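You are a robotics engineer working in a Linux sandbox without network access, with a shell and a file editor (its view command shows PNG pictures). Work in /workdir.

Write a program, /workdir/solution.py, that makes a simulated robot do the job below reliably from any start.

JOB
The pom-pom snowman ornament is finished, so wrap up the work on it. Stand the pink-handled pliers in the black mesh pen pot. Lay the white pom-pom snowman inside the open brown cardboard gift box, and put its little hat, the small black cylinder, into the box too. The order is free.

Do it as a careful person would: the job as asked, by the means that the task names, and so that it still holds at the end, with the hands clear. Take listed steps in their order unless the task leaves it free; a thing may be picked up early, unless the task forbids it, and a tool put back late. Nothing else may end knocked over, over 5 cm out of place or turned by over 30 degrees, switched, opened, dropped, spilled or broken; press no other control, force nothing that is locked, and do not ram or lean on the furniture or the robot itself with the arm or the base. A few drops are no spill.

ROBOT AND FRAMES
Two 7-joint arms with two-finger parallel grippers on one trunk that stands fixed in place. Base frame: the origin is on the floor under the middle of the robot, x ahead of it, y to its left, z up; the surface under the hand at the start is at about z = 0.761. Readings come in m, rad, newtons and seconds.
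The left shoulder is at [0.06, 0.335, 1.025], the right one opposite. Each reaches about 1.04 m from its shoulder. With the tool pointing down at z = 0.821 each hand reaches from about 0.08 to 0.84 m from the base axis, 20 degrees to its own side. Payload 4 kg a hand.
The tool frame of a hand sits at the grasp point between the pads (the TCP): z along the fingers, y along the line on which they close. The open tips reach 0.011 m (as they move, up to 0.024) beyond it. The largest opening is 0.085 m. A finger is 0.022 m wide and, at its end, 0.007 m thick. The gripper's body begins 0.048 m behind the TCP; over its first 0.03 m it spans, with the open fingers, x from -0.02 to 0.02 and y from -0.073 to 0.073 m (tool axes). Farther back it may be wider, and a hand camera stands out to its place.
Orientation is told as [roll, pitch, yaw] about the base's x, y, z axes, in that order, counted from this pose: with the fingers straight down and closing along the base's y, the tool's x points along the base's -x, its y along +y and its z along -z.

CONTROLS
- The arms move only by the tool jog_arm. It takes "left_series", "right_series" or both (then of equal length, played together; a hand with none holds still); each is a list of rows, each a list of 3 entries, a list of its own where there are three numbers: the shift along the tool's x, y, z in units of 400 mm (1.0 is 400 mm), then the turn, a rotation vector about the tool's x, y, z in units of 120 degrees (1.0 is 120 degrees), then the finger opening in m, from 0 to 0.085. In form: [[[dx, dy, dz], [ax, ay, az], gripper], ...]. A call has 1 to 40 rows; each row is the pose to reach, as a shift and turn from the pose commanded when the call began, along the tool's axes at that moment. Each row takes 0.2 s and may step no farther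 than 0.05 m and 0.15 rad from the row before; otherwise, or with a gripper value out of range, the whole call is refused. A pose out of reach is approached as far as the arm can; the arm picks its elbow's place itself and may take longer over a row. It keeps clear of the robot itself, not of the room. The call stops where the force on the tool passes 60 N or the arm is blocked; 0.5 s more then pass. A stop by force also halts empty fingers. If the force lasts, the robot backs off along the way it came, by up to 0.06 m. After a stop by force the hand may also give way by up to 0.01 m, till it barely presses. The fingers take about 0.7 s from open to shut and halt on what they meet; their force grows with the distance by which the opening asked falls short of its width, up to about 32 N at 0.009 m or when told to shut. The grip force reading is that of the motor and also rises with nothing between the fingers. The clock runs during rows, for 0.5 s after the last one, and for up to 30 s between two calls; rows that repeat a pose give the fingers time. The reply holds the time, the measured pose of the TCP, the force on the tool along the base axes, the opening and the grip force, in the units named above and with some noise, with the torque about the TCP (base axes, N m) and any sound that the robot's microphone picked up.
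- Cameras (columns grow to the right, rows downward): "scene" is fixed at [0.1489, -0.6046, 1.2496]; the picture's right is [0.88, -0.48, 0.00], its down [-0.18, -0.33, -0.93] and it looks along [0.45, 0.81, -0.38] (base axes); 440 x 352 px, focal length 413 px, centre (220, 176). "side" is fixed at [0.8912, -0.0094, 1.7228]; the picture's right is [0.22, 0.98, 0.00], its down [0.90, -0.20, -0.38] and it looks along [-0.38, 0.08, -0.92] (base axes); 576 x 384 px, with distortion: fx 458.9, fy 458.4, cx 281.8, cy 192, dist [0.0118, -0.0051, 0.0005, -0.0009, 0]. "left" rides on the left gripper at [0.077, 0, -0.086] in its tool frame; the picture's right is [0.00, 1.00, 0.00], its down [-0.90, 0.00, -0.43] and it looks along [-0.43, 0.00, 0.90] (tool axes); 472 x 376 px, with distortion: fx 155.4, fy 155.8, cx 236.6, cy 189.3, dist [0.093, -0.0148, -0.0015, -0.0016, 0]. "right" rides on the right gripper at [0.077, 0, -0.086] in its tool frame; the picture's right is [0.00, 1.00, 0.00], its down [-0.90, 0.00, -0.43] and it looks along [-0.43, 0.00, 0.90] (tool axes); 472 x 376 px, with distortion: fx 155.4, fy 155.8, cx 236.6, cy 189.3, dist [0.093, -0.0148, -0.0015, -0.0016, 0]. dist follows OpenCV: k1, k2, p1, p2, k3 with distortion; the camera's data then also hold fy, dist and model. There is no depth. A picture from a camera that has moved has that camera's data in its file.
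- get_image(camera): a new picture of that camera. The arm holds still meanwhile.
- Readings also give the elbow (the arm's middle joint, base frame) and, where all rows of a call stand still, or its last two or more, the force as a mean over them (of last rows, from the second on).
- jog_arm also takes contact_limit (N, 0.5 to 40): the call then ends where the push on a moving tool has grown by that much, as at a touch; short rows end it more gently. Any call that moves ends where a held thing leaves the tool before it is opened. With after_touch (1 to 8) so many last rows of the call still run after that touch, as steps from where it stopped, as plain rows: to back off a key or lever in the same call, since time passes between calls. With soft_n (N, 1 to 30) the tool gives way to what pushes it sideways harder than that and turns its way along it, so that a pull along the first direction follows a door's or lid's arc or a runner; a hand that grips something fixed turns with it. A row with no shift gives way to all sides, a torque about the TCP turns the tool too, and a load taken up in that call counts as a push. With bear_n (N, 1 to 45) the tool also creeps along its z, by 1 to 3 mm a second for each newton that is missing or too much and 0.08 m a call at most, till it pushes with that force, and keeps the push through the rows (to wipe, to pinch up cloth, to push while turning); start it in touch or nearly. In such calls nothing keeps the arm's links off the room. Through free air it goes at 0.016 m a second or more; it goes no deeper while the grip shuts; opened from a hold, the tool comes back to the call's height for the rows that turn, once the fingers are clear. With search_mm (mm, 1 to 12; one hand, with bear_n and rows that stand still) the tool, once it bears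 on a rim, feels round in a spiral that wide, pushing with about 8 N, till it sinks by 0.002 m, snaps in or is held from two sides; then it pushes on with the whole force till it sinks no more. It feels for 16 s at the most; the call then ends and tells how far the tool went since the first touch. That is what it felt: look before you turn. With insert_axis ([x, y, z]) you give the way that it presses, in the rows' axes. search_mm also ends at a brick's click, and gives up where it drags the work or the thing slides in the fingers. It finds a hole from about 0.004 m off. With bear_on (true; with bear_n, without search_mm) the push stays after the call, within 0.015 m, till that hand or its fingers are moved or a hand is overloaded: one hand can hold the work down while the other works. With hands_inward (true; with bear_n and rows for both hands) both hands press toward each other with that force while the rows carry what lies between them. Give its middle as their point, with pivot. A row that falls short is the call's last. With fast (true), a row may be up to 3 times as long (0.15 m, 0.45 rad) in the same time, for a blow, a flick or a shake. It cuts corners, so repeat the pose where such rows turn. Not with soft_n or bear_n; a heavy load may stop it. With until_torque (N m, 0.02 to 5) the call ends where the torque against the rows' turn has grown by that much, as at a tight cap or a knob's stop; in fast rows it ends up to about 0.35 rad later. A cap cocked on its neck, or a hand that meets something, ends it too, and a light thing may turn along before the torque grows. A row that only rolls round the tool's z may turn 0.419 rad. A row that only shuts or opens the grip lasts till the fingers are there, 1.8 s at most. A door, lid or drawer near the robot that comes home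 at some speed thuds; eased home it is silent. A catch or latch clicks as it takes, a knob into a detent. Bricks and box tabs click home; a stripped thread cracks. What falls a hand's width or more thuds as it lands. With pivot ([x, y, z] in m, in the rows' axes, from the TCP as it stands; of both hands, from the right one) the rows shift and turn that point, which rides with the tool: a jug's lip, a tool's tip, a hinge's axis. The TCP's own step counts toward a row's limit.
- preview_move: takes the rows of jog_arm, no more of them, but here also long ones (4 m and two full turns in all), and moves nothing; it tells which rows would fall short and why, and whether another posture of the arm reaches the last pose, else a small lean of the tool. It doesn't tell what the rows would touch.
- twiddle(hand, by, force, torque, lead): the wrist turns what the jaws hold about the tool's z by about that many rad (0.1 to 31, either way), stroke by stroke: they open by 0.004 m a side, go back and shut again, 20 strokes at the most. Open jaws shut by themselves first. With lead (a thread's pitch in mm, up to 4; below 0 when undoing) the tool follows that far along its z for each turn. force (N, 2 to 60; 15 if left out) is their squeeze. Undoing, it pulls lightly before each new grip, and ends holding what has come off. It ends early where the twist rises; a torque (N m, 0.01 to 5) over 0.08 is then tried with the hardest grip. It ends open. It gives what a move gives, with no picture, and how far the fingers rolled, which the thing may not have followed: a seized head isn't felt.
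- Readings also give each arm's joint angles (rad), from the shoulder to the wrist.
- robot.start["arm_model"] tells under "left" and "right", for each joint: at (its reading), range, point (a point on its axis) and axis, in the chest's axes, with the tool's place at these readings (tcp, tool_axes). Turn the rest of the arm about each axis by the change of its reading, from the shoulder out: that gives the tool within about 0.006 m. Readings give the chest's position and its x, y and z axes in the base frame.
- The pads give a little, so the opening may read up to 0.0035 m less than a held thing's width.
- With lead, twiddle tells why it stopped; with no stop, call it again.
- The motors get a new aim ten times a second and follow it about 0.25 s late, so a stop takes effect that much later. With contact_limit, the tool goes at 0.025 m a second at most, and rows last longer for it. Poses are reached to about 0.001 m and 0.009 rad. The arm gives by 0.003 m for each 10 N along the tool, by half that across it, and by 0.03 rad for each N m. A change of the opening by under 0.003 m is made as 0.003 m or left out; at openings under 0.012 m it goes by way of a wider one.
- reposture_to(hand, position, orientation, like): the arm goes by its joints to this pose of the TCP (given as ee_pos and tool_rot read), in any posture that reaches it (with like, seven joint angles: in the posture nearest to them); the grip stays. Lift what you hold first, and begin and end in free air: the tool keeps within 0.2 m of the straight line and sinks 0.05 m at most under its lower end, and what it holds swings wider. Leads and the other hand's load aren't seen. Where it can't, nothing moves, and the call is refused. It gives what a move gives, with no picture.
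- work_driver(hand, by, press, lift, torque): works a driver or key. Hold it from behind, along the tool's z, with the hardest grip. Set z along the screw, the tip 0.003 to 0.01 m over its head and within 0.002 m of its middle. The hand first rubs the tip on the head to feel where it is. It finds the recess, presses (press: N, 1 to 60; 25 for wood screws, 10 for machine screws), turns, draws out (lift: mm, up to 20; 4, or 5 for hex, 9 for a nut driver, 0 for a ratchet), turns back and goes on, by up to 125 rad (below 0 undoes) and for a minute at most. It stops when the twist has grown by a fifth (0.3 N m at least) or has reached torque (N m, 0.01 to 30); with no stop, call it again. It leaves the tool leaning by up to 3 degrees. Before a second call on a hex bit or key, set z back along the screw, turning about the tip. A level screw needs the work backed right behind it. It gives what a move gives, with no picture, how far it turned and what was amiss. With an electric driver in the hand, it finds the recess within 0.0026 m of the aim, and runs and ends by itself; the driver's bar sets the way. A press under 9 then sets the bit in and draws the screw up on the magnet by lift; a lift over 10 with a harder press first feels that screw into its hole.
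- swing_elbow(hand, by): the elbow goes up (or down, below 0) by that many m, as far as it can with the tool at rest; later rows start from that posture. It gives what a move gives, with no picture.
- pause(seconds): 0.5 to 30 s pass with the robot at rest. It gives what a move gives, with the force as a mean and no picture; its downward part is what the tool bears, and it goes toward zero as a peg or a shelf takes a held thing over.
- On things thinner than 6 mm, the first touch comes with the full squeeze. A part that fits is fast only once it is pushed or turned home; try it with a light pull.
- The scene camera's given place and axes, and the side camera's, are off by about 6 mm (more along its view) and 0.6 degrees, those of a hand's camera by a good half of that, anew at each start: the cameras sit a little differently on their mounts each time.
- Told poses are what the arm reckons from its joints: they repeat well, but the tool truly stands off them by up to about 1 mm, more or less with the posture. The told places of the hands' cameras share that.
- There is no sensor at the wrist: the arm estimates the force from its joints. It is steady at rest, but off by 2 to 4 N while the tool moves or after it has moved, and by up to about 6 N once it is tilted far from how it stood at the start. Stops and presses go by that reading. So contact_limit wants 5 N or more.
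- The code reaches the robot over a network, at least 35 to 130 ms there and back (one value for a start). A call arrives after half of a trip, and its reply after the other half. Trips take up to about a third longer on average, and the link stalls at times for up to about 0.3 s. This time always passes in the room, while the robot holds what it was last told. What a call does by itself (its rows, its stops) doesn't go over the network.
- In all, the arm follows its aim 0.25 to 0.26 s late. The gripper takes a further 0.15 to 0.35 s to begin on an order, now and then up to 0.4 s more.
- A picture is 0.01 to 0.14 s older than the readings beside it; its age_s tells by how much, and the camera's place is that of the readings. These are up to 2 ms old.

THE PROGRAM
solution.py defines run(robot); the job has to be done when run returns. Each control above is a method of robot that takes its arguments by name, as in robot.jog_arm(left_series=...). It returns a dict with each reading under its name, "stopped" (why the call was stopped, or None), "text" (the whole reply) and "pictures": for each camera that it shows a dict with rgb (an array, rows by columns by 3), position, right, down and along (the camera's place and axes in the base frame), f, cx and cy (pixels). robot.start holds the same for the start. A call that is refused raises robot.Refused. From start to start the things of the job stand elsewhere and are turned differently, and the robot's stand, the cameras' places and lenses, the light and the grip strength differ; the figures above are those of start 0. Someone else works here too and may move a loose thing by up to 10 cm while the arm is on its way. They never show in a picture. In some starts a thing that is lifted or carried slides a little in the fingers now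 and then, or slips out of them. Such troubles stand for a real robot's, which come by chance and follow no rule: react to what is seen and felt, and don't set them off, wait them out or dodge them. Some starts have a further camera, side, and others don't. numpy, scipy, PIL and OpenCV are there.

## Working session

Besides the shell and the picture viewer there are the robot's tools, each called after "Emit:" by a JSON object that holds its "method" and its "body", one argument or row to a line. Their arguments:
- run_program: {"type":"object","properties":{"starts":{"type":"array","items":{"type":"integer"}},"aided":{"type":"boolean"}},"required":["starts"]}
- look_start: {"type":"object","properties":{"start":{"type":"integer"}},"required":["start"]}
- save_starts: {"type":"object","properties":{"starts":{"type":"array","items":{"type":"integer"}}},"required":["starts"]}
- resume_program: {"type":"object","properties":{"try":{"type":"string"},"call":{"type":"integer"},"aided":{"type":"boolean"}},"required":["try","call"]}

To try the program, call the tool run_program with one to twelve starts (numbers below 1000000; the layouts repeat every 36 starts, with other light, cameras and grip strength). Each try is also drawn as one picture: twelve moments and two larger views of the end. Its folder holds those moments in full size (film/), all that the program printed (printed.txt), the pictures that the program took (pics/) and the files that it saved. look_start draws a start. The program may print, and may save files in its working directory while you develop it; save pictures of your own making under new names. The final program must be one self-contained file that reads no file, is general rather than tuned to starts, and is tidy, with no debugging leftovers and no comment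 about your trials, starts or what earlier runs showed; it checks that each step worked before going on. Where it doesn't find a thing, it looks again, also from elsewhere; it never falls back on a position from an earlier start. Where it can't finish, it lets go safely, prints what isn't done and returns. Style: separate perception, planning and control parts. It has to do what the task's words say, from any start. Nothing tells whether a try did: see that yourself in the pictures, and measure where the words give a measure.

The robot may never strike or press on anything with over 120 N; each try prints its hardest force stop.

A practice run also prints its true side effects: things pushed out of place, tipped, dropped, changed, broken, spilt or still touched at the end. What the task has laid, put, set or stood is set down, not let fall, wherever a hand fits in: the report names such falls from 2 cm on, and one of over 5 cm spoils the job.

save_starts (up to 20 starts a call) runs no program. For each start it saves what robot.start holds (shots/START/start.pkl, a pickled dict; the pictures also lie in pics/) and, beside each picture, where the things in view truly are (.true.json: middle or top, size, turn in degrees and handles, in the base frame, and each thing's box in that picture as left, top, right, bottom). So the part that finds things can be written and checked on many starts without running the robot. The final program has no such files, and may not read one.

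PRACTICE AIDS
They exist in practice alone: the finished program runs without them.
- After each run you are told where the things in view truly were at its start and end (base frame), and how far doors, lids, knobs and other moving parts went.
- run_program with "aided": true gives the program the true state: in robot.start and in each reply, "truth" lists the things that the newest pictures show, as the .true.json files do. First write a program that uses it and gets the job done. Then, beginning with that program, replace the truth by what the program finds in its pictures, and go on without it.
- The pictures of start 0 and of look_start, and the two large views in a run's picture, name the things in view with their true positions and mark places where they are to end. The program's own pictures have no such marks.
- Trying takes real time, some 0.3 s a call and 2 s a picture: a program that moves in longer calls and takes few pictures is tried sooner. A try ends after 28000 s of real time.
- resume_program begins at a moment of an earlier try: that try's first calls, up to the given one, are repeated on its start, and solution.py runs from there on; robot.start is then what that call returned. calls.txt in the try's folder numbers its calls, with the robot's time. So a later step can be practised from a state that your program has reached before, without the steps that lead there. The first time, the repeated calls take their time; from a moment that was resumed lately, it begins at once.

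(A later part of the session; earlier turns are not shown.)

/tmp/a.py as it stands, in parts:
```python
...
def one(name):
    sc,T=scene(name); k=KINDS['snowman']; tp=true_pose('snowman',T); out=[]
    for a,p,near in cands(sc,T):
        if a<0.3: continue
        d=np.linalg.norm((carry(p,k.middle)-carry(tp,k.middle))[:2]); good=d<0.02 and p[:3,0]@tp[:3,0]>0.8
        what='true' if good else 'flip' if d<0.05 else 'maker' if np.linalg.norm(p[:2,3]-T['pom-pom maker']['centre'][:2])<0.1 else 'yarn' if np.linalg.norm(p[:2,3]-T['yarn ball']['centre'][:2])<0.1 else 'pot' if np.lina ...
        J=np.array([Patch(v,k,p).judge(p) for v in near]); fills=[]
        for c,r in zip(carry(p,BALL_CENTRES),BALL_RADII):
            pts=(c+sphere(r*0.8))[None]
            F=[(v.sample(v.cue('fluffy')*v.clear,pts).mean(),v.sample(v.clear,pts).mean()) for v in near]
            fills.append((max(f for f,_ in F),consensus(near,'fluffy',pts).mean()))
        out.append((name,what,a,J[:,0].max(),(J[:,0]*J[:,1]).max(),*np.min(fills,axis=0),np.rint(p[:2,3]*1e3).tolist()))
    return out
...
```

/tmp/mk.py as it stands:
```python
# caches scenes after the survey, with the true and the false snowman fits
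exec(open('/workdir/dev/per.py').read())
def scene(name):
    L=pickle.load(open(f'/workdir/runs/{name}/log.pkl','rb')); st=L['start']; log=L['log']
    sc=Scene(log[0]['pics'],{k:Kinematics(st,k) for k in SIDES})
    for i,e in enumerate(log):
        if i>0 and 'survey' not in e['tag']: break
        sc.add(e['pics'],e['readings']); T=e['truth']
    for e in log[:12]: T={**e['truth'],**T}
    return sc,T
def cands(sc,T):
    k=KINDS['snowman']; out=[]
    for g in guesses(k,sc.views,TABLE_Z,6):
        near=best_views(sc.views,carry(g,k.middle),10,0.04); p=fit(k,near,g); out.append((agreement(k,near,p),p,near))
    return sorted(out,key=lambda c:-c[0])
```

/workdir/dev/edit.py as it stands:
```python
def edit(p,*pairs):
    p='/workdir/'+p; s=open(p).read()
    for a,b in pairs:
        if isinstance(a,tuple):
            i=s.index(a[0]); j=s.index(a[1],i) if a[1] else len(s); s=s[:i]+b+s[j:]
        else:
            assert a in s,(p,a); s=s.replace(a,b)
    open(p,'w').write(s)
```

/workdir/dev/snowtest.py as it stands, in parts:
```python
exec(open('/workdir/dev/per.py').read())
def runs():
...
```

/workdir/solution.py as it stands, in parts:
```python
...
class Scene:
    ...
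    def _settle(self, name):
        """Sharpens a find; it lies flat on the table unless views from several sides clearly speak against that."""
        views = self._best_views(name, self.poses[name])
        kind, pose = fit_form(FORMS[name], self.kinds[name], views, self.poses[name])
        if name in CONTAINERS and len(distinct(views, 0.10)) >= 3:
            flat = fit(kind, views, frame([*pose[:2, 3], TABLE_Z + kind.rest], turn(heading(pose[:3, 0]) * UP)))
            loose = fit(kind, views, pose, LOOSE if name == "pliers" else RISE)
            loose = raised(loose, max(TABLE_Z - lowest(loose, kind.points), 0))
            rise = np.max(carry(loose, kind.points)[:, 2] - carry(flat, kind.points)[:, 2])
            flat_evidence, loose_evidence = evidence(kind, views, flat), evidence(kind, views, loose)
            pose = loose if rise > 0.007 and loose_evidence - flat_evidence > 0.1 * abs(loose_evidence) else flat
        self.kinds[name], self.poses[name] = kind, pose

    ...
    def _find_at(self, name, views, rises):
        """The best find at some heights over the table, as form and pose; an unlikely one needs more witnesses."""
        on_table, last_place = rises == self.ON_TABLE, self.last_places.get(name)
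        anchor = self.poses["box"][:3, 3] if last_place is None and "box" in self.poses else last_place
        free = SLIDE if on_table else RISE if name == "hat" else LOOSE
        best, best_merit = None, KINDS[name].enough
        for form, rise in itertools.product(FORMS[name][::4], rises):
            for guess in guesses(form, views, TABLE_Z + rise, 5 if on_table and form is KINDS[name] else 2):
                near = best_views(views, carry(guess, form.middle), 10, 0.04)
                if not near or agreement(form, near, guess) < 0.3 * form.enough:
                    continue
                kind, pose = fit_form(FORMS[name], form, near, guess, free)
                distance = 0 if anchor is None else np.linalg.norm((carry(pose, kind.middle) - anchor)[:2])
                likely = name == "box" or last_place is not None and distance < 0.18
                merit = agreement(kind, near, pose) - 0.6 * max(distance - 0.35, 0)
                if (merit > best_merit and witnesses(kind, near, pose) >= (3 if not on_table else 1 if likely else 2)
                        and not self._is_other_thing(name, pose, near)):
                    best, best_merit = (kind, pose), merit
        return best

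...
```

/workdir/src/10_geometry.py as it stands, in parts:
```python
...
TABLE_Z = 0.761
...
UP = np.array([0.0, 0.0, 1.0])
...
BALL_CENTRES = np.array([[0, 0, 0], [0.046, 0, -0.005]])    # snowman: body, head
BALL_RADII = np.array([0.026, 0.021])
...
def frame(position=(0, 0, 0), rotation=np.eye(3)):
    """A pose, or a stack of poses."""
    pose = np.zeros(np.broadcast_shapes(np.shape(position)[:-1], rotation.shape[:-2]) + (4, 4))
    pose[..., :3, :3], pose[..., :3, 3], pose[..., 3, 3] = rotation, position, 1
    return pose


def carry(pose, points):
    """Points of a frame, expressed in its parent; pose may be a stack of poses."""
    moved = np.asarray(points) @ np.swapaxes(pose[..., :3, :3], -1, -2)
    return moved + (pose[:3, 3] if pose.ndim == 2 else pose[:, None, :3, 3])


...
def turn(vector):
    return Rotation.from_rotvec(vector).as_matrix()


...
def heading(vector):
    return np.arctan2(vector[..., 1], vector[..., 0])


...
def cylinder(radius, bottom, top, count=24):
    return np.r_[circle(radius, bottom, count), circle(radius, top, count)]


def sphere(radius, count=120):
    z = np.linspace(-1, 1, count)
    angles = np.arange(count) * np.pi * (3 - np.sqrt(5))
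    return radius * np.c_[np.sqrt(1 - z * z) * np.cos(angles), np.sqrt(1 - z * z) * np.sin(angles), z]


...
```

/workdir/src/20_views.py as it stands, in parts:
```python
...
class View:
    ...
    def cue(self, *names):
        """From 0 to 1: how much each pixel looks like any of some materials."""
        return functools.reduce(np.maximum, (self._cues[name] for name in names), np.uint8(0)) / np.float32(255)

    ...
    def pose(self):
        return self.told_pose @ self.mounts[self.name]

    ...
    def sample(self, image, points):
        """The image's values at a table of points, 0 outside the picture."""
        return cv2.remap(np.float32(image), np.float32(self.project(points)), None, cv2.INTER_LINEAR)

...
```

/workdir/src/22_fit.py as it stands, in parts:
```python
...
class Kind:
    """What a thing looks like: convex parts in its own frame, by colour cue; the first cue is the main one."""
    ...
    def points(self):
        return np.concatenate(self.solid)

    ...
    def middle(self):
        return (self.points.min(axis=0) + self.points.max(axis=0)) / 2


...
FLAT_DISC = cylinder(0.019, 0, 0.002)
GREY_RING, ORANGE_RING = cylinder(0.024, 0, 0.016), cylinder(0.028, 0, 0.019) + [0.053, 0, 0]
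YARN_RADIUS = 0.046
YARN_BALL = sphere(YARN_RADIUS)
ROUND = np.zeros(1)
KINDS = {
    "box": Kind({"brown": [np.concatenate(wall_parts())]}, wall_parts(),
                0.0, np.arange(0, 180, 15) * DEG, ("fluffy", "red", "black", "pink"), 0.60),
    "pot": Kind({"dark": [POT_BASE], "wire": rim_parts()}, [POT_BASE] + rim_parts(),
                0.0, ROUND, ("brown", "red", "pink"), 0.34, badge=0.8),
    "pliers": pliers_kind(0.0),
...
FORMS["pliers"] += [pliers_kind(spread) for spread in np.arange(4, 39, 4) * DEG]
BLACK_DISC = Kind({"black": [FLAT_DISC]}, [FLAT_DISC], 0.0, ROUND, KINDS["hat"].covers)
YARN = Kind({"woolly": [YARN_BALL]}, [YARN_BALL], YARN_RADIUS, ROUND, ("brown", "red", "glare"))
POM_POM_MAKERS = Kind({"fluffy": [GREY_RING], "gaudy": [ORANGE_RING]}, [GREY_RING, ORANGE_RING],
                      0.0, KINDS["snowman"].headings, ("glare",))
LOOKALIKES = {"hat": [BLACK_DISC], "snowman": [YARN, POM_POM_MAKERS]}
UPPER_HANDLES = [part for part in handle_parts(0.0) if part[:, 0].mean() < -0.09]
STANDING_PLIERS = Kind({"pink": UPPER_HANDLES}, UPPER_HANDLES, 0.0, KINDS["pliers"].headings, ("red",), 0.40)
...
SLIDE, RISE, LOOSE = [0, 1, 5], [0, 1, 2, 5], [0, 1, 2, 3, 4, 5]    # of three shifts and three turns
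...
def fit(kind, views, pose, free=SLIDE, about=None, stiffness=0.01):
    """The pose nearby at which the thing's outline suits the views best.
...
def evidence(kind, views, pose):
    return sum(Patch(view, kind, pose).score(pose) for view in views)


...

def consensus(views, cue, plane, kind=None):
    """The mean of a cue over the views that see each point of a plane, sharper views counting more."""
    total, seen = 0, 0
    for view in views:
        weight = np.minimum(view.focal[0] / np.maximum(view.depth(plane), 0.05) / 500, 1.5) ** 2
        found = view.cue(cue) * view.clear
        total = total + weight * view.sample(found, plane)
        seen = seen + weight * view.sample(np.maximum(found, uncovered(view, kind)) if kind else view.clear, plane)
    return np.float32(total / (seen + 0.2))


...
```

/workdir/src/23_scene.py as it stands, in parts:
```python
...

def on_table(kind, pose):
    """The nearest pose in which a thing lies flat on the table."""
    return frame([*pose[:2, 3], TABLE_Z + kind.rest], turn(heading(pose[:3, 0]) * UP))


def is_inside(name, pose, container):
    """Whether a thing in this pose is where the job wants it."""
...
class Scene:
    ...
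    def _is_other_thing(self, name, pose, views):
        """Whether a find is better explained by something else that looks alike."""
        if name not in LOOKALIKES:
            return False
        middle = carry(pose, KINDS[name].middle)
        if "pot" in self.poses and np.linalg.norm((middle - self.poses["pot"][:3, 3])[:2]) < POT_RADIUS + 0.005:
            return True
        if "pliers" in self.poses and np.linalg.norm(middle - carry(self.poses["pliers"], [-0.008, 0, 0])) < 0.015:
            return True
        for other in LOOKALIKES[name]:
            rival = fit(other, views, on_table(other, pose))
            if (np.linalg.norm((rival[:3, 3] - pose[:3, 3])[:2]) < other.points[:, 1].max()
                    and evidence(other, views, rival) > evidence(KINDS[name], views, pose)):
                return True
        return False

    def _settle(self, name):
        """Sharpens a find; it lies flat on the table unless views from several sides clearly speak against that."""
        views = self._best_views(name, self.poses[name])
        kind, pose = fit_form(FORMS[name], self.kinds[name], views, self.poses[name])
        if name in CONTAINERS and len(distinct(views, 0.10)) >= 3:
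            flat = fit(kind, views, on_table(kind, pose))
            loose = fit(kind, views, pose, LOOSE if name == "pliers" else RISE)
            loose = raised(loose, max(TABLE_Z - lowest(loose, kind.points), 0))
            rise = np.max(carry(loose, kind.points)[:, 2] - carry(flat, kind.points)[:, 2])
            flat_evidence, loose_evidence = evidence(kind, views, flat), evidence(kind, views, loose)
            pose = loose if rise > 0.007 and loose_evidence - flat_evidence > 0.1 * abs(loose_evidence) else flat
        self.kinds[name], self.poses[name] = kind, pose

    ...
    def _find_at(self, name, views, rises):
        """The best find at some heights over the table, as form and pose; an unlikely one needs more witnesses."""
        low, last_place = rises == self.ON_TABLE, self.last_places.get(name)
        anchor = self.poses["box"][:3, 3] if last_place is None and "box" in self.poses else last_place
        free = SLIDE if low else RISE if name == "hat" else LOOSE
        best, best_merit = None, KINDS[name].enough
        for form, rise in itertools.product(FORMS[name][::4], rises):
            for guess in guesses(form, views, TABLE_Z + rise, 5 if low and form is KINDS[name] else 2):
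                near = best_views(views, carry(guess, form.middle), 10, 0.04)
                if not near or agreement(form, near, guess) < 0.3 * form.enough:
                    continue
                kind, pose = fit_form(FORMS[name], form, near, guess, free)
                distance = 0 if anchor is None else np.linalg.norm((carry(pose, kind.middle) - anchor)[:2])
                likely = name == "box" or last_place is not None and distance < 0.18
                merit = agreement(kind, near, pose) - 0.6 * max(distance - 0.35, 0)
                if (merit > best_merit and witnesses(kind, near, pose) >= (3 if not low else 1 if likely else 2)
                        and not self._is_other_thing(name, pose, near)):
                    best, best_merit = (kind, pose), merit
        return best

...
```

```bash
cd /workdir && sed -i "s/T\['pom-pom maker'\]\['centre'\]/T.get('pom-pom maker',{'centre':[9,9]})['centre']/; s/T\['pen pot'\]\['centre'\]/T.get('pen pot',{'centre':[9,9]})['centre']/" /tmp/a.py && time python /tmp/a.py
```

```text
true 57 min [0.53 0.72 0.47 0.79 0.6 ] med [0.74 0.85 0.71 0.88 0.71] max [0.83 0.89 0.8  1.   0.81]
flip 48 min [0.37 0.84 0.38 0.72 0.54] med [0.46 0.93 0.48 0.85 0.7 ] max [0.5  0.95 0.54 0.89 0.79]
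maker 31 min [0.35 0.51 0.27 0.07 0.03] med [0.55 0.65 0.37 0.27 0.15] max [0.65 0.89 0.43 0.45 0.22]
other 29 min [0.31 0.32 0.18 0.1  0.06] med [0.44 0.57 0.32 0.64 0.43] max [0.68 1.   0.42 0.95 0.72]
010_start13 [0.31 1.   0.32 0.79 0.67] [1025.0, 104.0]
010_start13 [0.31 1.   0.31 0.81 0.66] [1025.0, 106.0]
010_start18 [0.68 0.46 0.36 0.17 0.15] [900.0, 159.0]
010_start18 [0.68 0.46 0.35 0.17 0.15] [900.0, 160.0]
011_start18 [0.68 0.46 0.35 0.17 0.15] [900.0, 159.0]
011_start2 [0.38 0.89 0.4  0.72 0.47] [1171.0, 739.0]
011_start2 [0.32 0.96 0.35 0.64 0.41] [1119.0, 684.0]
011_start33 [0.49 0.52 0.3  0.74 0.6 ] [1067.0, 429.0]
011_start33 [0.43 0.52 0.26 0.67 0.54] [1035.0, 453.0]
011_start5 [0.47 0.32 0.24 0.67 0.5 ] [1025.0, 535.0]
011_start5 [0.44 0.32 0.21 0.61 0.55] [1056.0, 507.0]
011_start5 [0.32 0.38 0.18 0.45 0.36] [1142.0, 482.0]
014_start2 [0.39 0.91 0.42 0.72 0.47] [1170.0, 740.0]
014_start2 [0.33 0.95 0.36 0.66 0.43] [1123.0, 691.0]
014_start33 [0.48 0.5  0.28 0.73 0.61] [1066.0, 429.0]
014_start33 [0.45 0.5  0.27 0.7  0.56] [1034.0, 454.0]
014_start4 [0.4  0.94 0.42 0.79 0.54] [1073.0, 714.0]
014_start4 [0.36 0.48 0.25 0.27 0.17] [1188.0, 161.0]
014_start8 [0.35 0.62 0.26 0.64 0.49] [1158.0, -404.0]
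015_start16 [0.59 0.45 0.36 0.15 0.09] [829.0, 229.0]
015_start19 [0.53 0.49 0.36 0.47 0.35] [1022.0, 519.0]
015_start19 [0.47 0.41 0.29 0.16 0.12] [1030.0, 509.0]
015_start19 [0.45 0.69 0.37 0.44 0.33] [1055.0, 544.0]
015_start20 [0.35 0.63 0.25 0.95 0.72] [957.0, 531.0]
015_start21 [0.45 0.57 0.27 0.1  0.06] [489.0, 840.0]
015_start21 [0.31 0.99 0.33 0.8  0.69] [1025.0, 101.0]
015_start22 [0.45 0.68 0.38 0.22 0.19] [831.0, 236.0]
015_start22 [0.45 0.67 0.37 0.21 0.18] [831.0, 235.0]
015_start22 [0.42 0.66 0.31 0.21 0.15] [869.0, 256.0]
real	0m41.270s
user	1m18.562s
sys	0m1.481s
```

```bash
cd /workdir && python - <<'E' &&
import sys; sys.path.insert(0,'/workdir/dev')
from edit import edit
edit('src/22_fit.py',
(('BLACK_DISC = Kind','UPPER_HANDLES ='),'''YARN = Kind({"woolly": [YARN_BALL]}, [YARN_BALL], YARN_RADIUS, ROUND, ("brown", "red", "glare"))
LOOKALIKES = {"hat": Kind({"black": [FLAT_DISC]}, [FLAT_DISC], 0.0, ROUND, KINDS["hat"].covers), "snowman": YARN}
'''),
('GREY_RING, ORANGE_RING = cylinder(0.024, 0, 0.016), cylinder(0.028, 0, 0.019) + [0.053, 0, 0]\n',''),
('def consensus(views','''def shows_both_balls(views, pose):
    """Whether head and body of a snowman each look fluffy in one view at least."""
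    cores = [(centre + sphere(0.8 * radius))[None] for centre, radius in zip(carry(pose, BALL_CENTRES), BALL_RADII)]
    return all(any(view.sample(view.cue("fluffy") * view.clear, core).mean() > 0.6 for view in views)
               for core in cores)


def consensus(views'''))
edit('src/23_scene.py',
(('        for other in LOOKALIKES[name]:\n','    def _settle'),'''        if name == "snowman" and not shows_both_balls(views, pose):
            return True
        other = LOOKALIKES[name]
        rival = fit(other, views, frame([*middle[:2], TABLE_Z + other.rest]))
        return (np.linalg.norm((rival[:3, 3] - middle)[:2]) < other.points[:, 0].max()
                and evidence(other, views, rival) > evidence(KINDS[name], views, pose))

'''),
('''def on_table(kind, pose):
    """The nearest pose in which a thing lies flat on the table."""
    return frame([*pose[:2, 3], TABLE_Z + kind.rest], turn(heading(pose[:3, 0]) * UP))


''',''),
('flat = fit(kind, views, on_table(kind, pose))','flat = fit(kind, views, frame([*pose[:2, 3], TABLE_Z + kind.rest], turn(heading(pose[:3, 0]) * UP)))'),
('        low, last_place = rises','        on_table, last_place = rises'),
('free = SLIDE if low else','free = SLIDE if on_table else'),('5 if low and form','5 if on_table and form'),('(3 if not low else','(3 if not on_table else'))
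E
(time python dev/snowtest.py) 2>&1 | sort > /tmp/new.txt; cat /tmp/new.txt; cat src/30_planning.py
```

```text
010_start13 err [ 2.1 -0.1  3.9] z 0 agree 0.72 | yarn cover 1.00 extra 0.01 false 0  | FALSE [477. 818. 787.] agree 0.64
010_start14 err [ 3.6 -1.   0.2] z 0 agree 0.72 | yarn cover 1.00 extra 0.06 false 0 
010_start18 err [ 0.9 -1.7  2.6] z 0 agree 0.78 | yarn cover 1.00 extra 0.15 false 0 
010_start34 err [ 5.  -1.2 -2.6] z 0 agree 0.76 | yarn cover 1.00 extra 0.23 false 149 [639. 537.]
011_start1 err [ 4.  -1.  -3.1] z 0 agree 0.71 | yarn cover 1.00 extra 0.09 false 0 
011_start18 err [ 1.3 -1.2  2.8] z 0 agree 0.79 | yarn cover 1.00 extra 0.15 false 0 
011_start2 err [ 3.2 -0.4 -0.2] z 0 agree 0.78 | yarn cover 1.00 extra 0.05 false 0 
011_start33 err [ 1.4 -2.2  3. ] z 0 agree 0.68 | yarn cover 1.00 extra 0.01 false 0 
011_start34 err [ 4.6 -1.8 -0.8] z 0 agree 0.76 | yarn cover 1.00 extra 0.22 false 136 [642. 537.]
011_start5 err [ 3.1 -2.1  3.1] z 0 agree 0.79 | yarn cover 1.00 extra 0.01 false 0 
014_start10 err [ 4.4 -1.   2.4] z 0 agree 0.76 | yarn cover 1.00 extra 0.03 false 0 
014_start2 err [ 2.9 -1.2  0.9] z 0 agree 0.77 | yarn cover 1.00 extra 0.06 false 0 
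014_start3 err [ 2.9 -0.9  0. ] z 0 agree 0.77 | yarn cover 1.00 extra 0.54 false 46 [915. 105.]
014_start33 err [ 1.  -2.1  2.9] z 0 agree 0.68 | yarn cover 1.00 extra 0.02 false 0 
014_start4 err [ 2.  -1.1  1. ] z 0 agree 0.62 | yarn cover 1.00 extra 0.11 false 31 [891. 473.]
014_start6 err [ 1.7 -0.9  3. ] z 0 agree 0.75 | yarn cover 1.00 extra 0.08 false 0 
014_start7 err [ 5.9 -2.8  1. ] z 0 agree 0.74 | yarn cover 1.00 extra 0.10 false 0 
014_start8 err [ 2.2 -1.6 -0.8] z 0 agree 0.74 | yarn cover 1.00 extra 0.16 false 0 
015_start11 err [ 2.3 -3.1 -0.6] z 0 agree 0.71 | yarn cover 1.00 extra 0.12 false 0 
015_start12 err [-0.2 -2.6  2.6] z 0 agree 0.64 | yarn cover 1.00 extra 0.01 false 0 
015_start15 err [ 2.4 -1.5  2.6] z 0 agree 0.71 | yarn cover 1.00 extra 0.12 false 0 
015_start16 err [-0.2 -1.4  1.4] z 0 agree 0.69 | yarn cover 1.00 extra 0.10 false 0 
015_start17 err [ 2.3 -2.1  2.9] z 0 agree 0.79 | yarn cover 1.00 extra 0.18 false 0 
015_start19 err [0.3 0.5 3. ] z 0 agree 0.68 | yarn cover 1.00 extra 0.23 false 0 
015_start20 err [-0.2 -0.5  1.3] z 0 agree 0.66 | yarn cover 1.00 extra 0.14 false 0 
015_start21 err [ 4.3 -2.8  5. ] z 0 agree 0.72 | yarn cover 1.00 extra 0.09 false 0 
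015_start22 err [ 2.  -2.1  7.6] z 16 agree 0.72 | yarn cover 1.00 extra 0.03 false 0 
015_start23 err [ 1.9 -1.8  3.2] z 0 agree 0.81 | yarn cover 1.00 extra 0.01 false 207 [938.   0.]
015_start25 err [ 4.  -2.6  1.6] z 0 agree 0.83 | yarn cover 1.00 extra 0.12 false 0 
015_start9 err [-1.  -2.6  3.9] z 0 agree 0.53 | yarn cover 1.00 extra 0.22 false 0 
real	3m33.155s
sys	0m0.936s
user	6m54.401s
# ======================================================================================
# Planning
# ======================================================================================

class Terrain:
    """How much room there is around points over a part of the table."""

    STEP = 0.003
    AMPLE = 0.015

    def __init__(self, scene, centre, without=(), reach=0.20):
        self.grid = Grid.around(centre, reach, reach / 100)
        heights, self.clutter, self.bare = scene.heights(self.grid, without)
        layers = [np.uint8(heights > z) for z in np.arange(TABLE_Z, SAFE_Z + 0.02, self.STEP)]
        inside, outside = ([cv2.distanceTransform(layer ^ flip, cv2.DIST_L2, 5) for layer in layers] for flip in (0, 1))
        self.rooms = np.minimum(np.subtract(outside, inside) * self.grid.cell - self.grid.cell / 2, self.AMPLE)

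    def room(self, points):
        """For each set of points, their least level distance from anything that stands about as high."""
        layers = np.clip((points[..., 2] - TABLE_Z) // self.STEP - 1, 0, len(self.rooms) - 1).astype(int)
        return self.rooms[(layers, *self.grid.index(points))].min(axis=-1)

    def crowding(self, points):
        """A cost that grows as the room shrinks."""
        room = self.room(points)
        return np.where(room > -0.002, ((self.AMPLE - room) / 0.005) ** 2, np.inf)

    def litter(self, points):
        """For each set of points, the share that lies over thin clutter."""
        return self.clutter[self.grid.index(points)].mean(axis=-1)

    def is_bare(self, points):
        """For each set of points, whether all lie over the bare table."""
        return self.bare[self.grid.index(points)].all(axis=-1)


@dataclass(frozen=True)
class Grip:
    """One way of holding a thing: the openings, and how far the fingertips pass the point held."""
    ready: float
    shut: float
    held: float
    release: float
    depth: float
    widths: tuple       # the readings that go with a sound hold


HAT_GRIP = Grip(ready=0.048, shut=0.012, held=0.023, release=0.032, depth=0.002, widths=(0.017, 0.034))
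BODY_GRIP = Grip(ready=0.066, shut=0.022, held=0.022, release=0.058, depth=0.008, widths=(0.015, 0.050))
HEAD_GRIP = Grip(ready=0.056, shut=0.016, held=0.016, release=0.048, depth=0.007, widths=(0.010, 0.042))
HANDLES_GRIP = Grip(ready=0.070, shut=0.036, held=0.053, release=0.072, depth=0.012, widths=(0.042, 0.060))
TIGHT_HANDLES_GRIP = replace(HANDLES_GRIP, ready=0.063)
JOINT_GRIP = Grip(ready=0.040, shut=0.006, held=0.020, release=0.040, depth=0.010, widths=(0.013, 0.030))


@dataclass
class Grasp:
    side: str
    grip: Grip
    in_hand: np.ndarray     # the thing's pose in the tool frame

    def tool(self, pose):
        """The tool pose that goes with a pose of the thing."""
        return pose @ np.linalg.inv(self.in_hand)


def fingertips(opening):
    half = opening / 2
    return cuboid((-0.011, 0.011), (-half - 0.007, -half, half, half + 0.007), (tip_reach(opening),))


def off_the_table(tools, grip):
    """Tool poses, raised so far that the fingertips at most brush the table as they shut."""
    tips = np.r_[fingertips(grip.ready), fingertips(grip.held)]
    return raised(tools, np.maximum(TABLE_Z - 0.0015 - lowest(tools, tips), 0))


def pinch(points, rotations, grip):
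    """Tool poses that have points between the pads."""
    return off_the_table(frame(points, rotations) @ frame((grip.depth - tip_reach(grip.held)) * UP), grip)


def hat_grasps(kind, pose):
    yaw, pitch, roll = combinations(np.arange(0, 360, 15), np.arange(-48, 49, 8), (-8, 0, 8)).T * DEG
    yield (HAT_GRIP, pinch(pose[:3, 3], hand_down(yaw, pitch, roll), HAT_GRIP),
           (pitch / (25 * DEG)) ** 2 + (roll / (6 * DEG)) ** 2)


def snowman_grasps(kind, pose):
    for grip, centre, widest, cost in zip((BODY_GRIP, HEAD_GRIP), carry(pose, BALL_CENTRES), (40, 30), (0, 5)):
        way, skew, pitch, roll = combinations((0, 180), np.arange(-widest, widest + 1, 10),
                                              np.arange(-48, 49, 8), (-20, -10, 0, 10, 20)).T * DEG
        yield (grip, pinch(centre, hand_down(heading(pose[:3, 0]) + way + skew, pitch, roll), grip),
               cost + (skew / (35 * DEG)) ** 2 + (pitch / (25 * DEG)) ** 2 + (roll / (15 * DEG)) ** 2)


def pliers_grasps(kind, pose):
    """Across both handles, best with the camera away from the jaws; or across the joint, which shuts them."""
    bank = np.arcsin(pose[2, 1]) * np.sign(pose[2, 2])
    axes = yaw_pitch_roll(heading(pose[:3, 0]), 0, bank * (abs(bank) > 12 * DEG))
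    for grip, best, offsets, cost in ((HANDLES_GRIP, 0.113, np.arange(-0.018, 0.023, 0.005), 0),
                                      (TIGHT_HANDLES_GRIP, 0.113, np.arange(-0.018, 0.023, 0.005), 2),
                                      (JOINT_GRIP, 0.036, (-0.005, 0.0), 0)):
        grip = replace(grip, ready=grip.ready + kind.spread * (best + PLIERS_PIVOT[0] + 0.011))
        if grip.ready > FULL_OPENING:
            continue
        offset, way, skew, slope = combinations(offsets, (1, -1), np.array([-8, 0, 8]) * DEG,
                                                np.arange(-35, 36, 7) * DEG).T
        rotations = axes @ hand_down(np.arccos(-way) + skew, -way * slope)
        yield (grip, pinch(carry(pose, np.outer(best + offset, [-1, 0, 0])), rotations, grip),
               cost + (offset / 0.012) ** 2 + (skew / (6 * DEG)) ** 2 + 4 * (way < 0)
               + (slope / (20 * DEG)) ** 2 + (slope / (30 * DEG)) ** 6)


GRASPS = {"hat": hat_grasps, "snowman": snowman_grasps, "pliers": pliers_grasps}


def strain(model, tools, rise=0.075):
    """A cost for poses near the arm's limits; the hand has to come straight down onto them over some height."""
    stretch = np.maximum(model.stretch(tools), model.stretch(raised(tools, rise)))
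    twist, flex, roll = np.abs([model.wrist_angles(raised(tools, height)) for height in (0.0, 0.16)]).max(axis=0)
    crossing = -np.sign(model.shoulder[1]) * tools[..., 1, 3]
    cost = (ramp(stretch, 0.69, 0.73) + 3 * ramp(stretch, 0.38, 0.27) + ramp(roll, 2.3, 3.0)
            + 4 * ramp(twist, 0.9, 1.5) + 4 * ramp(crossing, 0.0, 0.5))
    return np.where((stretch < model.STRETCH) & (stretch > 0.27) & (roll < 2.88) & (flex < 1.95), cost, np.inf)


def pick_costs(terrain, tools, grip):
    """How near the hand comes to other things on the way in and while it shuts."""
    swept = np.concatenate([hand_points(opening, 0.007) for opening in np.linspace(grip.ready, grip.held, 3)])
    span = np.linspace(grip.held / 2, grip.ready / 2 + 0.007, 8)
    floor = cuboid(np.linspace(-0.012, 0.012, 9), np.r_[-span, span], (tip_reach(grip.held),))
    low_tips = lowest(tools, fingertips(grip.held)) < TABLE_Z + 0.008
    return terrain.crowding(carry(tools, swept)) + 40 * low_tips * terrain.litter(carry(tools, floor))


def cheapest_reachable(model, tools, costs):
    """The cost and pose of the best of some poses for which the arm has a posture."""
    for k in np.argsort(costs)[:12]:
        if np.isfinite(costs[k]) and model.solve(tools[k]) is not None:
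            return costs[k], tools[k]
    return np.inf, None


class BoxSetDowns:
    """Ways to set the hat or the snowman down on the floor of the box."""

    INNER = BOX_SIZE[:2] / 2 - BOX_WALL
    MARGIN = 0.005
    FALL = 0.013        # the most that a thing may sink when it is let go

    def __init__(self, scene, name):
        self.name, self.box, kind = name, scene.poses["box"], KINDS[name]
        self.terrain = Terrain(scene, self.box[:3, 3], without=(name, "box"))
        self.neighbour = next((carry(np.linalg.inv(self.box) @ scene.poses[other], KINDS[other].points)
                               for other in ("hat", "snowman") if other != name and scene.is_stowed(other)), None)
        rolls = (-14, -7, 0, 7, 14) if name == "hat" else (-30, -20, -10, 0, 10, 20, 30)
        yaw, pitch, roll, gap = (combinations(np.arange(0, 360, 10), (-14, -7, 0, 7, 14), rolls, (0, 4, 8, 11))
                                 * [DEG, DEG, DEG, 0.001]).T
        poses = frame(rotation=yaw_pitch_roll(yaw, pitch, roll))
        poses = raised(poses, BOX_FLOOR + 0.001 + gap - lowest(poses, kind.points))
        fall = carry(poses, kind.points.mean(axis=0, keepdims=True))[:, 0, 2] - BOX_FLOOR - kind.rest
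        costs = (fall / 0.008) ** 2 + (pitch / (20 * DEG)) ** 2 + (roll / (max(rolls) * DEG)) ** 2
        self.poses, self.costs = poses[fall < self.FALL], costs[fall < self.FALL]

    def _bounds(self, points):
        """Between which places a set of points can be shifted in the box without touching a wall."""
        deep = (points[..., 2] < BOX_SIZE[2] + 0.002)[..., None]
        return (-self.INNER - np.where(deep, points[..., :2], np.inf).min(axis=1),
                self.INNER - np.where(deep, points[..., :2], -np.inf).max(axis=1))

    def _place_costs(self, poses):
        """The hat goes toward a corner, so that the snowman finds room beside it."""
        if self.name == "hat":
            centres, radii = poses[:, None, :3, 3], HAT_RADIUS
            costs = (self.INNER - HAT_RADIUS - np.abs(centres[:, 0, :2])) @ [1 / 0.02, 1 / 0.003]
        else:
            centres, radii, costs = carry(poses, BALL_CENTRES), BALL_RADII, 0
        if self.neighbour is None:
            return costs + np.zeros(len(poses))
        outline = cv2.convexHull(np.float32(self.neighbour[:, :2]))[::2, 0]
        gaps = np.linalg.norm(centres[:, :, None, :2] - outline, axis=-1).min(axis=-1) - radii
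        return costs + np.maximum(0.002 - gaps, 0).sum(axis=-1) / 0.003

    def best(self, model, grasp):
        near = model.stretch(self.box @ grasp.tool(self.poses)) < model.STRETCH + 0.02
        poses, costs = self.poses[near], self.costs[near]
        hand = hand_points(grasp.grip.release, 0.012)
        outline = np.r_[carry(np.linalg.inv(grasp.in_hand), hand), KINDS[self.name].points[::2]]
        low, high = self._bounds(carry(np.float32(poses), np.float32(outline)))
        slack = np.minimum((high - low) / 2, self.MARGIN)
        costs += (((self.MARGIN - slack) / 0.002) ** 2).sum(axis=1)
        keep = [k for k in np.argsort(costs)[:600] if slack[k].min() > -0.001]
        if not keep:
            return np.inf, None
        shares = combinations((0.5, 0, 1), (0.5, 0, 1))[:, None]
        spots = (low + slack)[keep] * (1 - shares) + (high - slack)[keep] * shares
        poses = shifted(poses[keep], np.dstack([spots, np.zeros(spots.shape[:2])])).reshape(-1, 4, 4)
        tools = self.box @ grasp.tool(poses)
        costs = (costs[keep] + 0.2 * np.abs(shares - 0.5).sum(axis=-1)).ravel()
        costs += self._place_costs(poses) + strain(model, tools)
        keep = np.argsort(costs)[:150]
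        return cheapest_reachable(model, tools[keep], costs[keep] + self.terrain.crowding(carry(tools[keep], hand)))


def face_to_hand(poses, grasp):
    """Poses of the pliers, turned over if they were lying on their other face when they were taken."""
    return poses @ frame(rotation=turn([np.pi * (grasp.in_hand[2, 2] > 0), 0, 0]))


class PotSetDowns:
    """Ways to stand the pliers in the pot: jaws on its floor, handles leaning a little away from the hand."""

    def __init__(self, scene, name):
        pot = scene.poses["pot"][:3, 3]
        self.terrain = Terrain(scene, pot, without=(name,), reach=0.36)
        toward, slant, drop = combinations(np.arange(0, 360, 10) * DEG, np.array([0, 6, 11]) * DEG,
                                           (0.0, 0.005, 0.010)).T
        self.poses = frame(pot + np.outer(POT_FLOOR + 0.001 + drop, UP),
                           yaw_pitch_roll(toward + np.pi, np.pi / 2 - slant, 0))
        self.costs = ((slant - 6 * DEG) / (5 * DEG)) ** 2 + (drop / 0.006) ** 2

    def best(self, model, grasp):
        if np.linalg.norm(grasp.in_hand[:3, 3]) < POT_HEIGHT - 0.02:
            return np.inf, None
        tools = grasp.tool(face_to_hand(self.poses, grasp))
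        sideways = wrap(heading(tools[:, :3, 2]) - heading(tools[:, :3, 3] - model.shoulder))
        costs = self.costs + (sideways / (45 * DEG)) ** 2 + strain(model, tools, rise=0.12)
        costs += self.terrain.crowding(carry(tools, hand_points(grasp.grip.release, 0.007)))
        return cheapest_reachable(model, tools, costs)


class TableSetDowns:
    """Ways to lay a thing down on a free part of the table, from where it is easy to take on to its container."""

    def __init__(self, scene, name):
        kind, container = KINDS[name], scene.poses[CONTAINERS[name]][:3, 3]
        self.name, here = name, carry(scene.poses[name], kind.middle)
        self.terrain = Terrain(scene, here, without=(name,), reach=0.36)
        steps = np.arange(-0.24, 0.25, 0.03)
        x, y, yaw = combinations(steps, steps, np.arange(0, 360, 30) * DEG).T
        places = np.c_[here[0] + x, here[1] + y, np.full(len(x), TABLE_Z + kind.rest + 0.002)]
        poses = frame(places, yaw_pitch_roll(yaw, 0, 0)) @ frame(-kind.middle * [1, 1, 0])
        model = min(scene.models.values(), key=lambda model: np.linalg.norm(model.shoulder - container))
        grip, tools, costs = next(GRASPS[name](kind, poses[0]))
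        onward = poses @ np.linalg.inv(poses[0]) @ tools[np.argmin(costs)]
        below = carry(poses, kind.points[::8])
        costs = (np.hypot(x, y) / 0.1 + 3 * strain(model, onward) + self.terrain.crowding(below)
                 + self.terrain.crowding(carry(onward, 1.15 * hand_points(grip.ready, 0.012))))
        usable = np.isfinite(costs) & self.terrain.is_bare(below) & (self.terrain.litter(below) == 0)
        self.poses, self.costs = poses[usable], costs[usable]

    def best(self, model, grasp):
        tools = off_the_table(grasp.tool(face_to_hand(self.poses, grasp)), grasp.grip)
        hand = hand_points(grasp.grip.ready, 0.012)
        return cheapest_reachable(model, tools,
                                  self.costs + strain(model, tools) + self.terrain.crowding(carry(tools, hand)))


SET_DOWNS = {"box": BoxSetDowns, "pot": PotSetDowns}


def plan_grasp(scene, name, sides, set_downs):
    """The grasp that is best for picking a thing up and setting it down again, or None."""
    pose = scene.poses[name]
    terrain = Terrain(scene, carry(pose, KINDS[name].middle), without=(name,))
    options = []
    for grip, tools, costs in GRASPS[name](scene.kinds[name], pose):
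        costs = costs + pick_costs(terrain, tools, grip)
        for side in sides:
            totals = costs + strain(scene.models[side], tools)
            options += [(totals[k], side, grip, tools[k]) for k in np.flatnonzero(np.isfinite(totals))]
    best, best_cost, easiest, tried = None, np.inf, np.inf, set()
    for cost, side, grip, tool in sorted(options, key=lambda option: option[0]):
        grasp = Grasp(side, grip, np.linalg.inv(tool) @ pose)
        alike = (side, grip, *grasp.in_hand[:3, 2:].round(3).ravel() + 0.0)
        if best and (cost + easiest > best_cost + 1.5 or len(tried) > 30):
            break
        if alike in tried or scene.models[side].solve(tool) is None:
            continue
        tried.add(alike)
        set_down_cost = set_downs.best(scene.models[side], grasp)[0]
        easiest = min(easiest, set_down_cost)
        if cost + set_down_cost < best_cost:
            best, best_cost = grasp, cost + set_down_cost
            best.info = cost, set_down_cost, len(tried)
    return best


def over(model, tool, outline, height=SAFE_Z):
    """The pose straight over a tool pose at which hand and load are above a height."""
    return model.within_reach(raised(tool, max(height - lowest(tool, outline), 0)))


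def lookout(model, tool, outline):
    """A pose on the way to a set-down from which the hand's camera sees the container past the load."""
    ahead = heading(tool[:3, 2])
    excess = np.arccos(np.clip(-tool[2, 2], -1, 1)) - 40 * DEG
    if excess > 10 * DEG:
        tipped = over(model, frame(tool[:3, 3] - 0.12 * level(ahead), lean(-excess, ahead) @ tool[:3, :3]),
                      outline, SAFE_Z + 0.01)
        if model.solve(tipped) is not None:
            return tipped
    return over(model, tool, outline, SAFE_Z + 0.02)


def park_pose(model, work):
    """Where an idle hand is out of the other's way and out of the cameras' sight."""
    side = np.sign(model.shoulder[1])
    place = np.array([0.38, side * np.clip(side * work[1] + 0.45, 0.2, 0.48), 1.34])
    return frame(place, hand_down(heading(place - model.shoulder), 35 * DEG))


def survey_poses(model, centre):
    """Two viewpoints from which a hand's camera sees the table around a place."""
    side, ahead = np.sign(model.shoulder[1]), heading(centre - model.shoulder)
    foot = model.shoulder * [1, 1, 0]
    return [frame(foot + 0.52 * level(ahead + side * 15 * DEG) + 1.05 * UP,
                  lean(15 * DEG, ahead - side * 45 * DEG) @ hand_down(ahead - side * 90 * DEG)),
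            frame(foot + 0.66 * level(ahead) + 1.02 * UP, hand_down(ahead, 35 * DEG))]


def close_viewpoints(model, centre):
    """Viewpoints around a place, for what the survey leaves hidden."""
    ahead = heading(centre - model.shoulder)
    for forward, across, facing in ((-0.08, 0.0, 0), (0.0, 0.16, -90), (0.0, -0.16, 90), (-0.26, 0.0, 0), (0.10, 0.0, 0)):
        place = (centre + forward * level(ahead) + across * level(ahead + np.pi / 2)) * [1, 1, 0] + 1.0 * UP
        poses = [frame(place, lean(tilt * DEG, ahead) @ hand_down(ahead + facing * DEG)) for tilt in range(0, 50, 10)]
        yield next((pose for pose in poses if model.stretch(pose) < model.STRETCH), model.within_reach(poses[-1]))
```

```bash
cd /workdir && grep -n "plan pliers" runs/015_start9/calls.log | head -2; awk '/plan pliers/{f=1} f' runs/015_start9/calls.log | sed 's/ q \[[^]]*\]//' | cut -c1-200 | head -120
```

```text
285:      plan pliers ('left', np.float64(0.063), [2.6, 0.0, 46.0], 'tilt', 14) 0.6s
288:      plan pliers ('left', np.float64(0.063), [2.3, 0.7, 31.0], 'tilt', 0) 0.6s
      plan pliers ('left', np.float64(0.063), [2.6, 0.0, 46.0], 'tilt', 14) 0.6s
492 pick l 8  [596, 86, 942] [0, -14, 130] F [1, 1, -1] w 0.0632 0.0  
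   look 90 ['left'] 
      plan pliers ('left', np.float64(0.063), [2.3, 0.7, 31.0], 'tilt', 0) 0.6s
494 pick l 3  [596, 88, 899] [0, 0, 130] F [0, 1, 0] w 0.0632 0.0  
   look 91 ['left'] 
496 pick l 3  [595, 88, 840] [0, 0, 130] F [0, -1, 2] w 0.0632 0.2  
   look 92 ['left'] 
497 pick l 1  [595, 87, 835] [0, 0, 130] F [0, 0, 2] w 0.0632 0.0  
500 pick l 3 G [595, 88, 781] [0, 0, 130] F [-1, 0, 2] w 0.0632 0.2  
   look 93 ['left'] 
501 pick l 1  [596, 88, 782] [0, 0, 130] F [0, 0, 4] w 0.054 21.0  
503 pick/rise l 7  [595, 88, 903] [0, 0, 130] F [0, 0, -2] w 0.054 20.7  
   look 94 ['left'] load pliers seen True merit 0.78 slid 0 d[0, 0, 0] [0, 0, 0]
506 place l 8  [754, 53, 974] [-1, 40, 160] F [0, -1, -2] w 0.054 20.5  
   look 95 ['left', 'scene', 'side'] load pliers seen True merit 0.77 slid 0 d[0, 0, 0] [0, 0, 0]
510 place l 7  [867, 11, 993] [3, 84, 164] F [-1, 0, -3] w 0.054 20.4  
   look 96 ['left', 'scene', 'side'] load pliers seen True merit 0.74 slid 0 d[0, 0, 0] [0, 0, 0]
      UNCONFIRMED pot sight 0.99 agree 0.09 shift 5
      search pot 3 views NOT FOUND true [868, 11, 810]
   look 97 ['left', 'scene', 'side'] load pliers seen True merit 0.74 slid 0 d[0, 0, 0] [0, 0, 0]
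      search pot 6 views NOT FOUND true [868, 11, 810]
514 place/locate l 8  [796, 40, 998] [0, 30, 158] F [0, 0, -1] w 0.054 21.1  
   look 98 ['left', 'scene', 'side'] load pliers seen True merit 0.78 slid 0 d[0, 0, 0] [0, 0, 0]
      search pot 9 views NOT FOUND true [868, 11, 810]
519 place/locate l 14  [929, 159, 1001] [-40, 0, 68] F [0, 0, 0] w 0.054 20.7  
   look 99 ['left', 'scene', 'side'] load pliers seen True merit 0.76 slid 0 d[0, 0, 0] [0, 0, 0]
      search pot 12 views NOT FOUND true [868, 11, 810]
525 place/locate l 25  [822, -120, 1001] [39, 8, -122] F [1, 0, -2] w 0.0544 20.6  
526 place/locate l 2  [810, -138, 1000] [40, 0, -112] F [1, 2, -1] w 0.0544 21.3  
   look 100 ['left', 'scene', 'side'] load pliers seen True merit 0.69 slid 0 d[0, 0, 0] [0, 0, 0]
      search pot 15 views ([870, 11, 810], 'tilt', 0, 'agree 0.34', '') true [868, 11, 810]
532 place l 13  [754, 53, 974] [0, 40, 160] F [0, -1, -1] w 0.0544 20.8  
   look 101 ['left', 'scene', 'side'] load pliers seen True merit 0.78 slid 0 d[0, 0, 0] [0, 0, 0]
535 place l 7  [867, 12, 992] [5, 84, 164] F [-1, -1, -3] w 0.0544 20.9  
   look 102 ['left', 'scene', 'side'] load pliers seen True merit 0.74 slid 0 d[0, 0, 0] [0, 0, 0]
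      UNCONFIRMED pot sight 1.00 agree 0.09 shift 4
      search pot 3 views NOT FOUND true [868, 11, 810]
   look 103 ['left', 'scene', 'side'] load pliers seen True merit 0.74 slid 0 d[0, 0, 0] [0, 0, 0]
      search pot 6 views NOT FOUND true [868, 11, 810]
539 place/locate l 8  [794, 41, 1000] [0, 30, 158] F [2, -1, 0] w 0.0544 20.7  
   look 104 ['left', 'scene', 'side'] load pliers seen True merit 0.77 slid 0 d[0, 0, 0] [0, 0, 0]
      search pot 9 views NOT FOUND true [868, 11, 810]
544 place/locate l 14  [929, 159, 1000] [-40, 0, 68] F [0, -1, -3] w 0.0544 21.0  
   look 105 ['left', 'scene', 'side'] load pliers seen True merit 0.76 slid 0 d[0, 0, 0] [0, 0, 0]
      search pot 12 views NOT FOUND true [868, 11, 810]
550 place/locate l 25  [821, -118, 1001] [39, 8, -122] F [0, 0, -1] w 0.0544 20.9  
551 place/locate l 2  [810, -138, 1000] [40, 0, -112] F [-1, 0, -2] w 0.0544 20.6  
   look 106 ['left', 'scene', 'side'] load pliers seen True merit 0.67 slid 0 d[0, 0, 0] [0, 0, 0]
      search pot 15 views NOT FOUND true [868, 11, 810]
556 place/locate l 15  [627, 107, 1000] [0, 0, 158] F [0, -1, -1] w 0.0544 21.0  
   look 107 ['left', 'scene', 'side'] load pliers seen True merit 0.76 slid 0 d[0, 0, 0] [0, 0, 0]
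      search pot 18 views NOT FOUND true [868, 11, 810]
560 place/locate l 8  [891, 2, 1000] [0, 40, 158] F [0, -1, -1] w 0.054 21.0  
   look 108 ['left', 'scene', 'side'] load pliers seen True merit 0.77 slid 0 d[0, 0, 0] [0, 0, 0]
      search pot 21 views NOT FOUND true [868, 11, 810]
565 place/locate l 14  [576, 272, 1049] [-11, 11, 67] F [2, 1, -1] w 0.0544 21.1  
   look 109 ['left', 'scene', 'side'] load pliers seen True merit 0.74 slid 0 d[0, 0, 0] [0, 0, 0]
      search pot 24 views NOT FOUND true [868, 11, 810]
570 place/locate l 14  [673, 90, 1020] [0, 35, 158] F [1, -1, 0] w 0.054 21.0  
   look 110 ['left', 'scene', 'side'] load pliers seen True merit 0.72 slid 0 d[0, 0, 0] [0, 0, 0]
      search pot 27 views ([870, 11, 810], 'tilt', 0, 'agree 0.39', '') true [868, 11, 810]
573 place l 3  [755, 53, 976] [0, 40, 160] F [-1, 0, 0] w 0.054 20.5  
   look 111 ['left', 'scene', 'side'] load pliers seen True merit 0.72 slid 0 d[0, 0, 0] [0, 0, 0]
576 place l 7  [867, 12, 991] [0, 84, 160] F [-3, 0, -2] w 0.054 20.5  
   look 112 ['left', 'scene', 'side'] load pliers seen True merit 0.67 slid 0 d[0, 0, 0] [0, 0, 0]
      UNCONFIRMED pot sight 1.00 agree 0.09 shift 4
      search pot 3 views NOT FOUND true [868, 11, 810]
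   look 113 ['left', 'scene', 'side'] load pliers seen True merit 0.67 slid 0 d[0, 0, 0] [0, 0, 0]
      search pot 6 views NOT FOUND true [868, 11, 810]
581 place/locate l 8  [796, 40, 1000] [0, 30, 158] F [0, 0, -1] w 0.054 20.5  
   look 114 ['left', 'scene', 'side'] load pliers seen True merit 0.70 slid 0 d[0, 0, 0] [0, 0, 0]
      search pot 9 views NOT FOUND true [868, 11, 810]
586 place/locate l 14  [929, 160, 1000] [-40, 0, 68] F [1, -1, -1] w 0.054 20.9  
   look 115 ['left', 'scene', 'side'] load pliers seen True merit 0.69 slid 0 d[0, 0, 0] [0, 0, 0]
      search pot 12 views NOT FOUND true [868, 11, 810]
592 place/locate l 25  [822, -118, 1002] [39, 8, -122] F [2, -1, 0] w 0.054 20.8  
594 place/locate l 2  [809, -137, 1000] [40, 0, -111] F [0, -2, -2] w 0.054 21.3  
   look 116 ['left', 'scene', 'side'] load pliers seen True merit 0.56 slid 0 d[0, 0, 0] [0, 0, 0]
      search pot 15 views NOT FOUND true [868, 11, 810]
599 place/locate l 15  [630, 108, 1000] [1, 0, 158] F [2, -1, -1] w 0.054 19.9  
   look 117 ['left', 'scene', 'side'] load pliers seen True merit 0.69 slid 0 d[0, 0, 0] [0, 0, 0]
      search pot 18 views NOT FOUND true [868, 11, 810]
603 place/locate l 8  [890, 1, 998] [0, 40, 158] F [0, 0, -2] w 0.054 20.3  
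   look 118 ['left', 'scene', 'side'] load pliers seen True merit 0.66 slid 0 d[0, 0, 0] [0, 0, 0]
      search pot 21 views NOT FOUND true [868, 11, 810]
607 place/locate l 14  [575, 272, 1050] [-11, 10, 67] F [2, 1, 0] w 0.054 20.8  
   look 119 ['left', 'scene', 'side'] load pliers seen True merit 0.67 slid 0 d[0, 0, 0] [0, 0, 0]
      search pot 24 views NOT FOUND true [868, 11, 810]
612 place/locate l 14  [674, 90, 1020] [0, 35, 158] F [0, 0, 0] w 0.0536 20.9  
   look 120 ['left', 'scene', 'side'] load pliers seen True merit 0.65 slid 0 d[0, 0, 0] [0, 0, 0]
      search pot 27 views ([870, 11, 810], 'tilt', 0, 'agree 0.40', '') true [868, 11, 810]
615 place l 3  [755, 53, 974] [0, 40, 160] F [0, 0, -2] w 0.0536 20.9  
   look 121 ['left', 'scene', 'side'] load pliers seen True merit 0.65 slid 0 d[0, 0, 0] [0, 0, 0]
619 place l 7  [867, 12, 993] [-1, 84, 159] F [1, 1, 0] w 0.0364 0.1 stopped in row 7 (left hand): the held thing left the tool; the commanded pose is now the measured one 
   look 122 ['left', 'scene', 'side'] 
      UNCONFIRMED pot sight 0.88 agree 0.17 shift 11
      search pot 3 views NOT FOUND true [880, 12, 810]
      search pot 3 views NOT FOUND true [880, 12, 810]
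      search pliers 3 views NOT FOUND true [873, 9, 843]
633 locate l 8  [796, 40, 999] [0, 30, 158] F [0, 0, 2] w 0.0364 0.0  
   look 123 ['left', 'scene', 'side'] 
      search pot 6 views NOT FOUND true [880, 12, 810]
      search pliers 6 views ([883, 5, 838], 'tilt', 92, 'agree 0.57', '') true [873, 9, 843]
648 locate l 14  [929, 160, 1001] [-40, 0, 68] F [-1, 0, -1] w 0.0364 0.3  
   look 124 ['left', 'scene', 'side'] 
      search pot 9 views NOT FOUND true [880, 12, 810]
655 locate l 25  [820, -118, 1002] [39, 8, -122] F [0, 0, 1] w 0.0364 0.0  
656 locate l 2  [811, -138, 1000] [40, 0, -112] F [0, 1, 0] w 0.0364 0.0  
   look 125 ['left', 'scene', 'side'] 
      search pot 12 views ([881, 12, 810], 'tilt', 0, 'agree 0.35', '') true [880, 12, 810]
```

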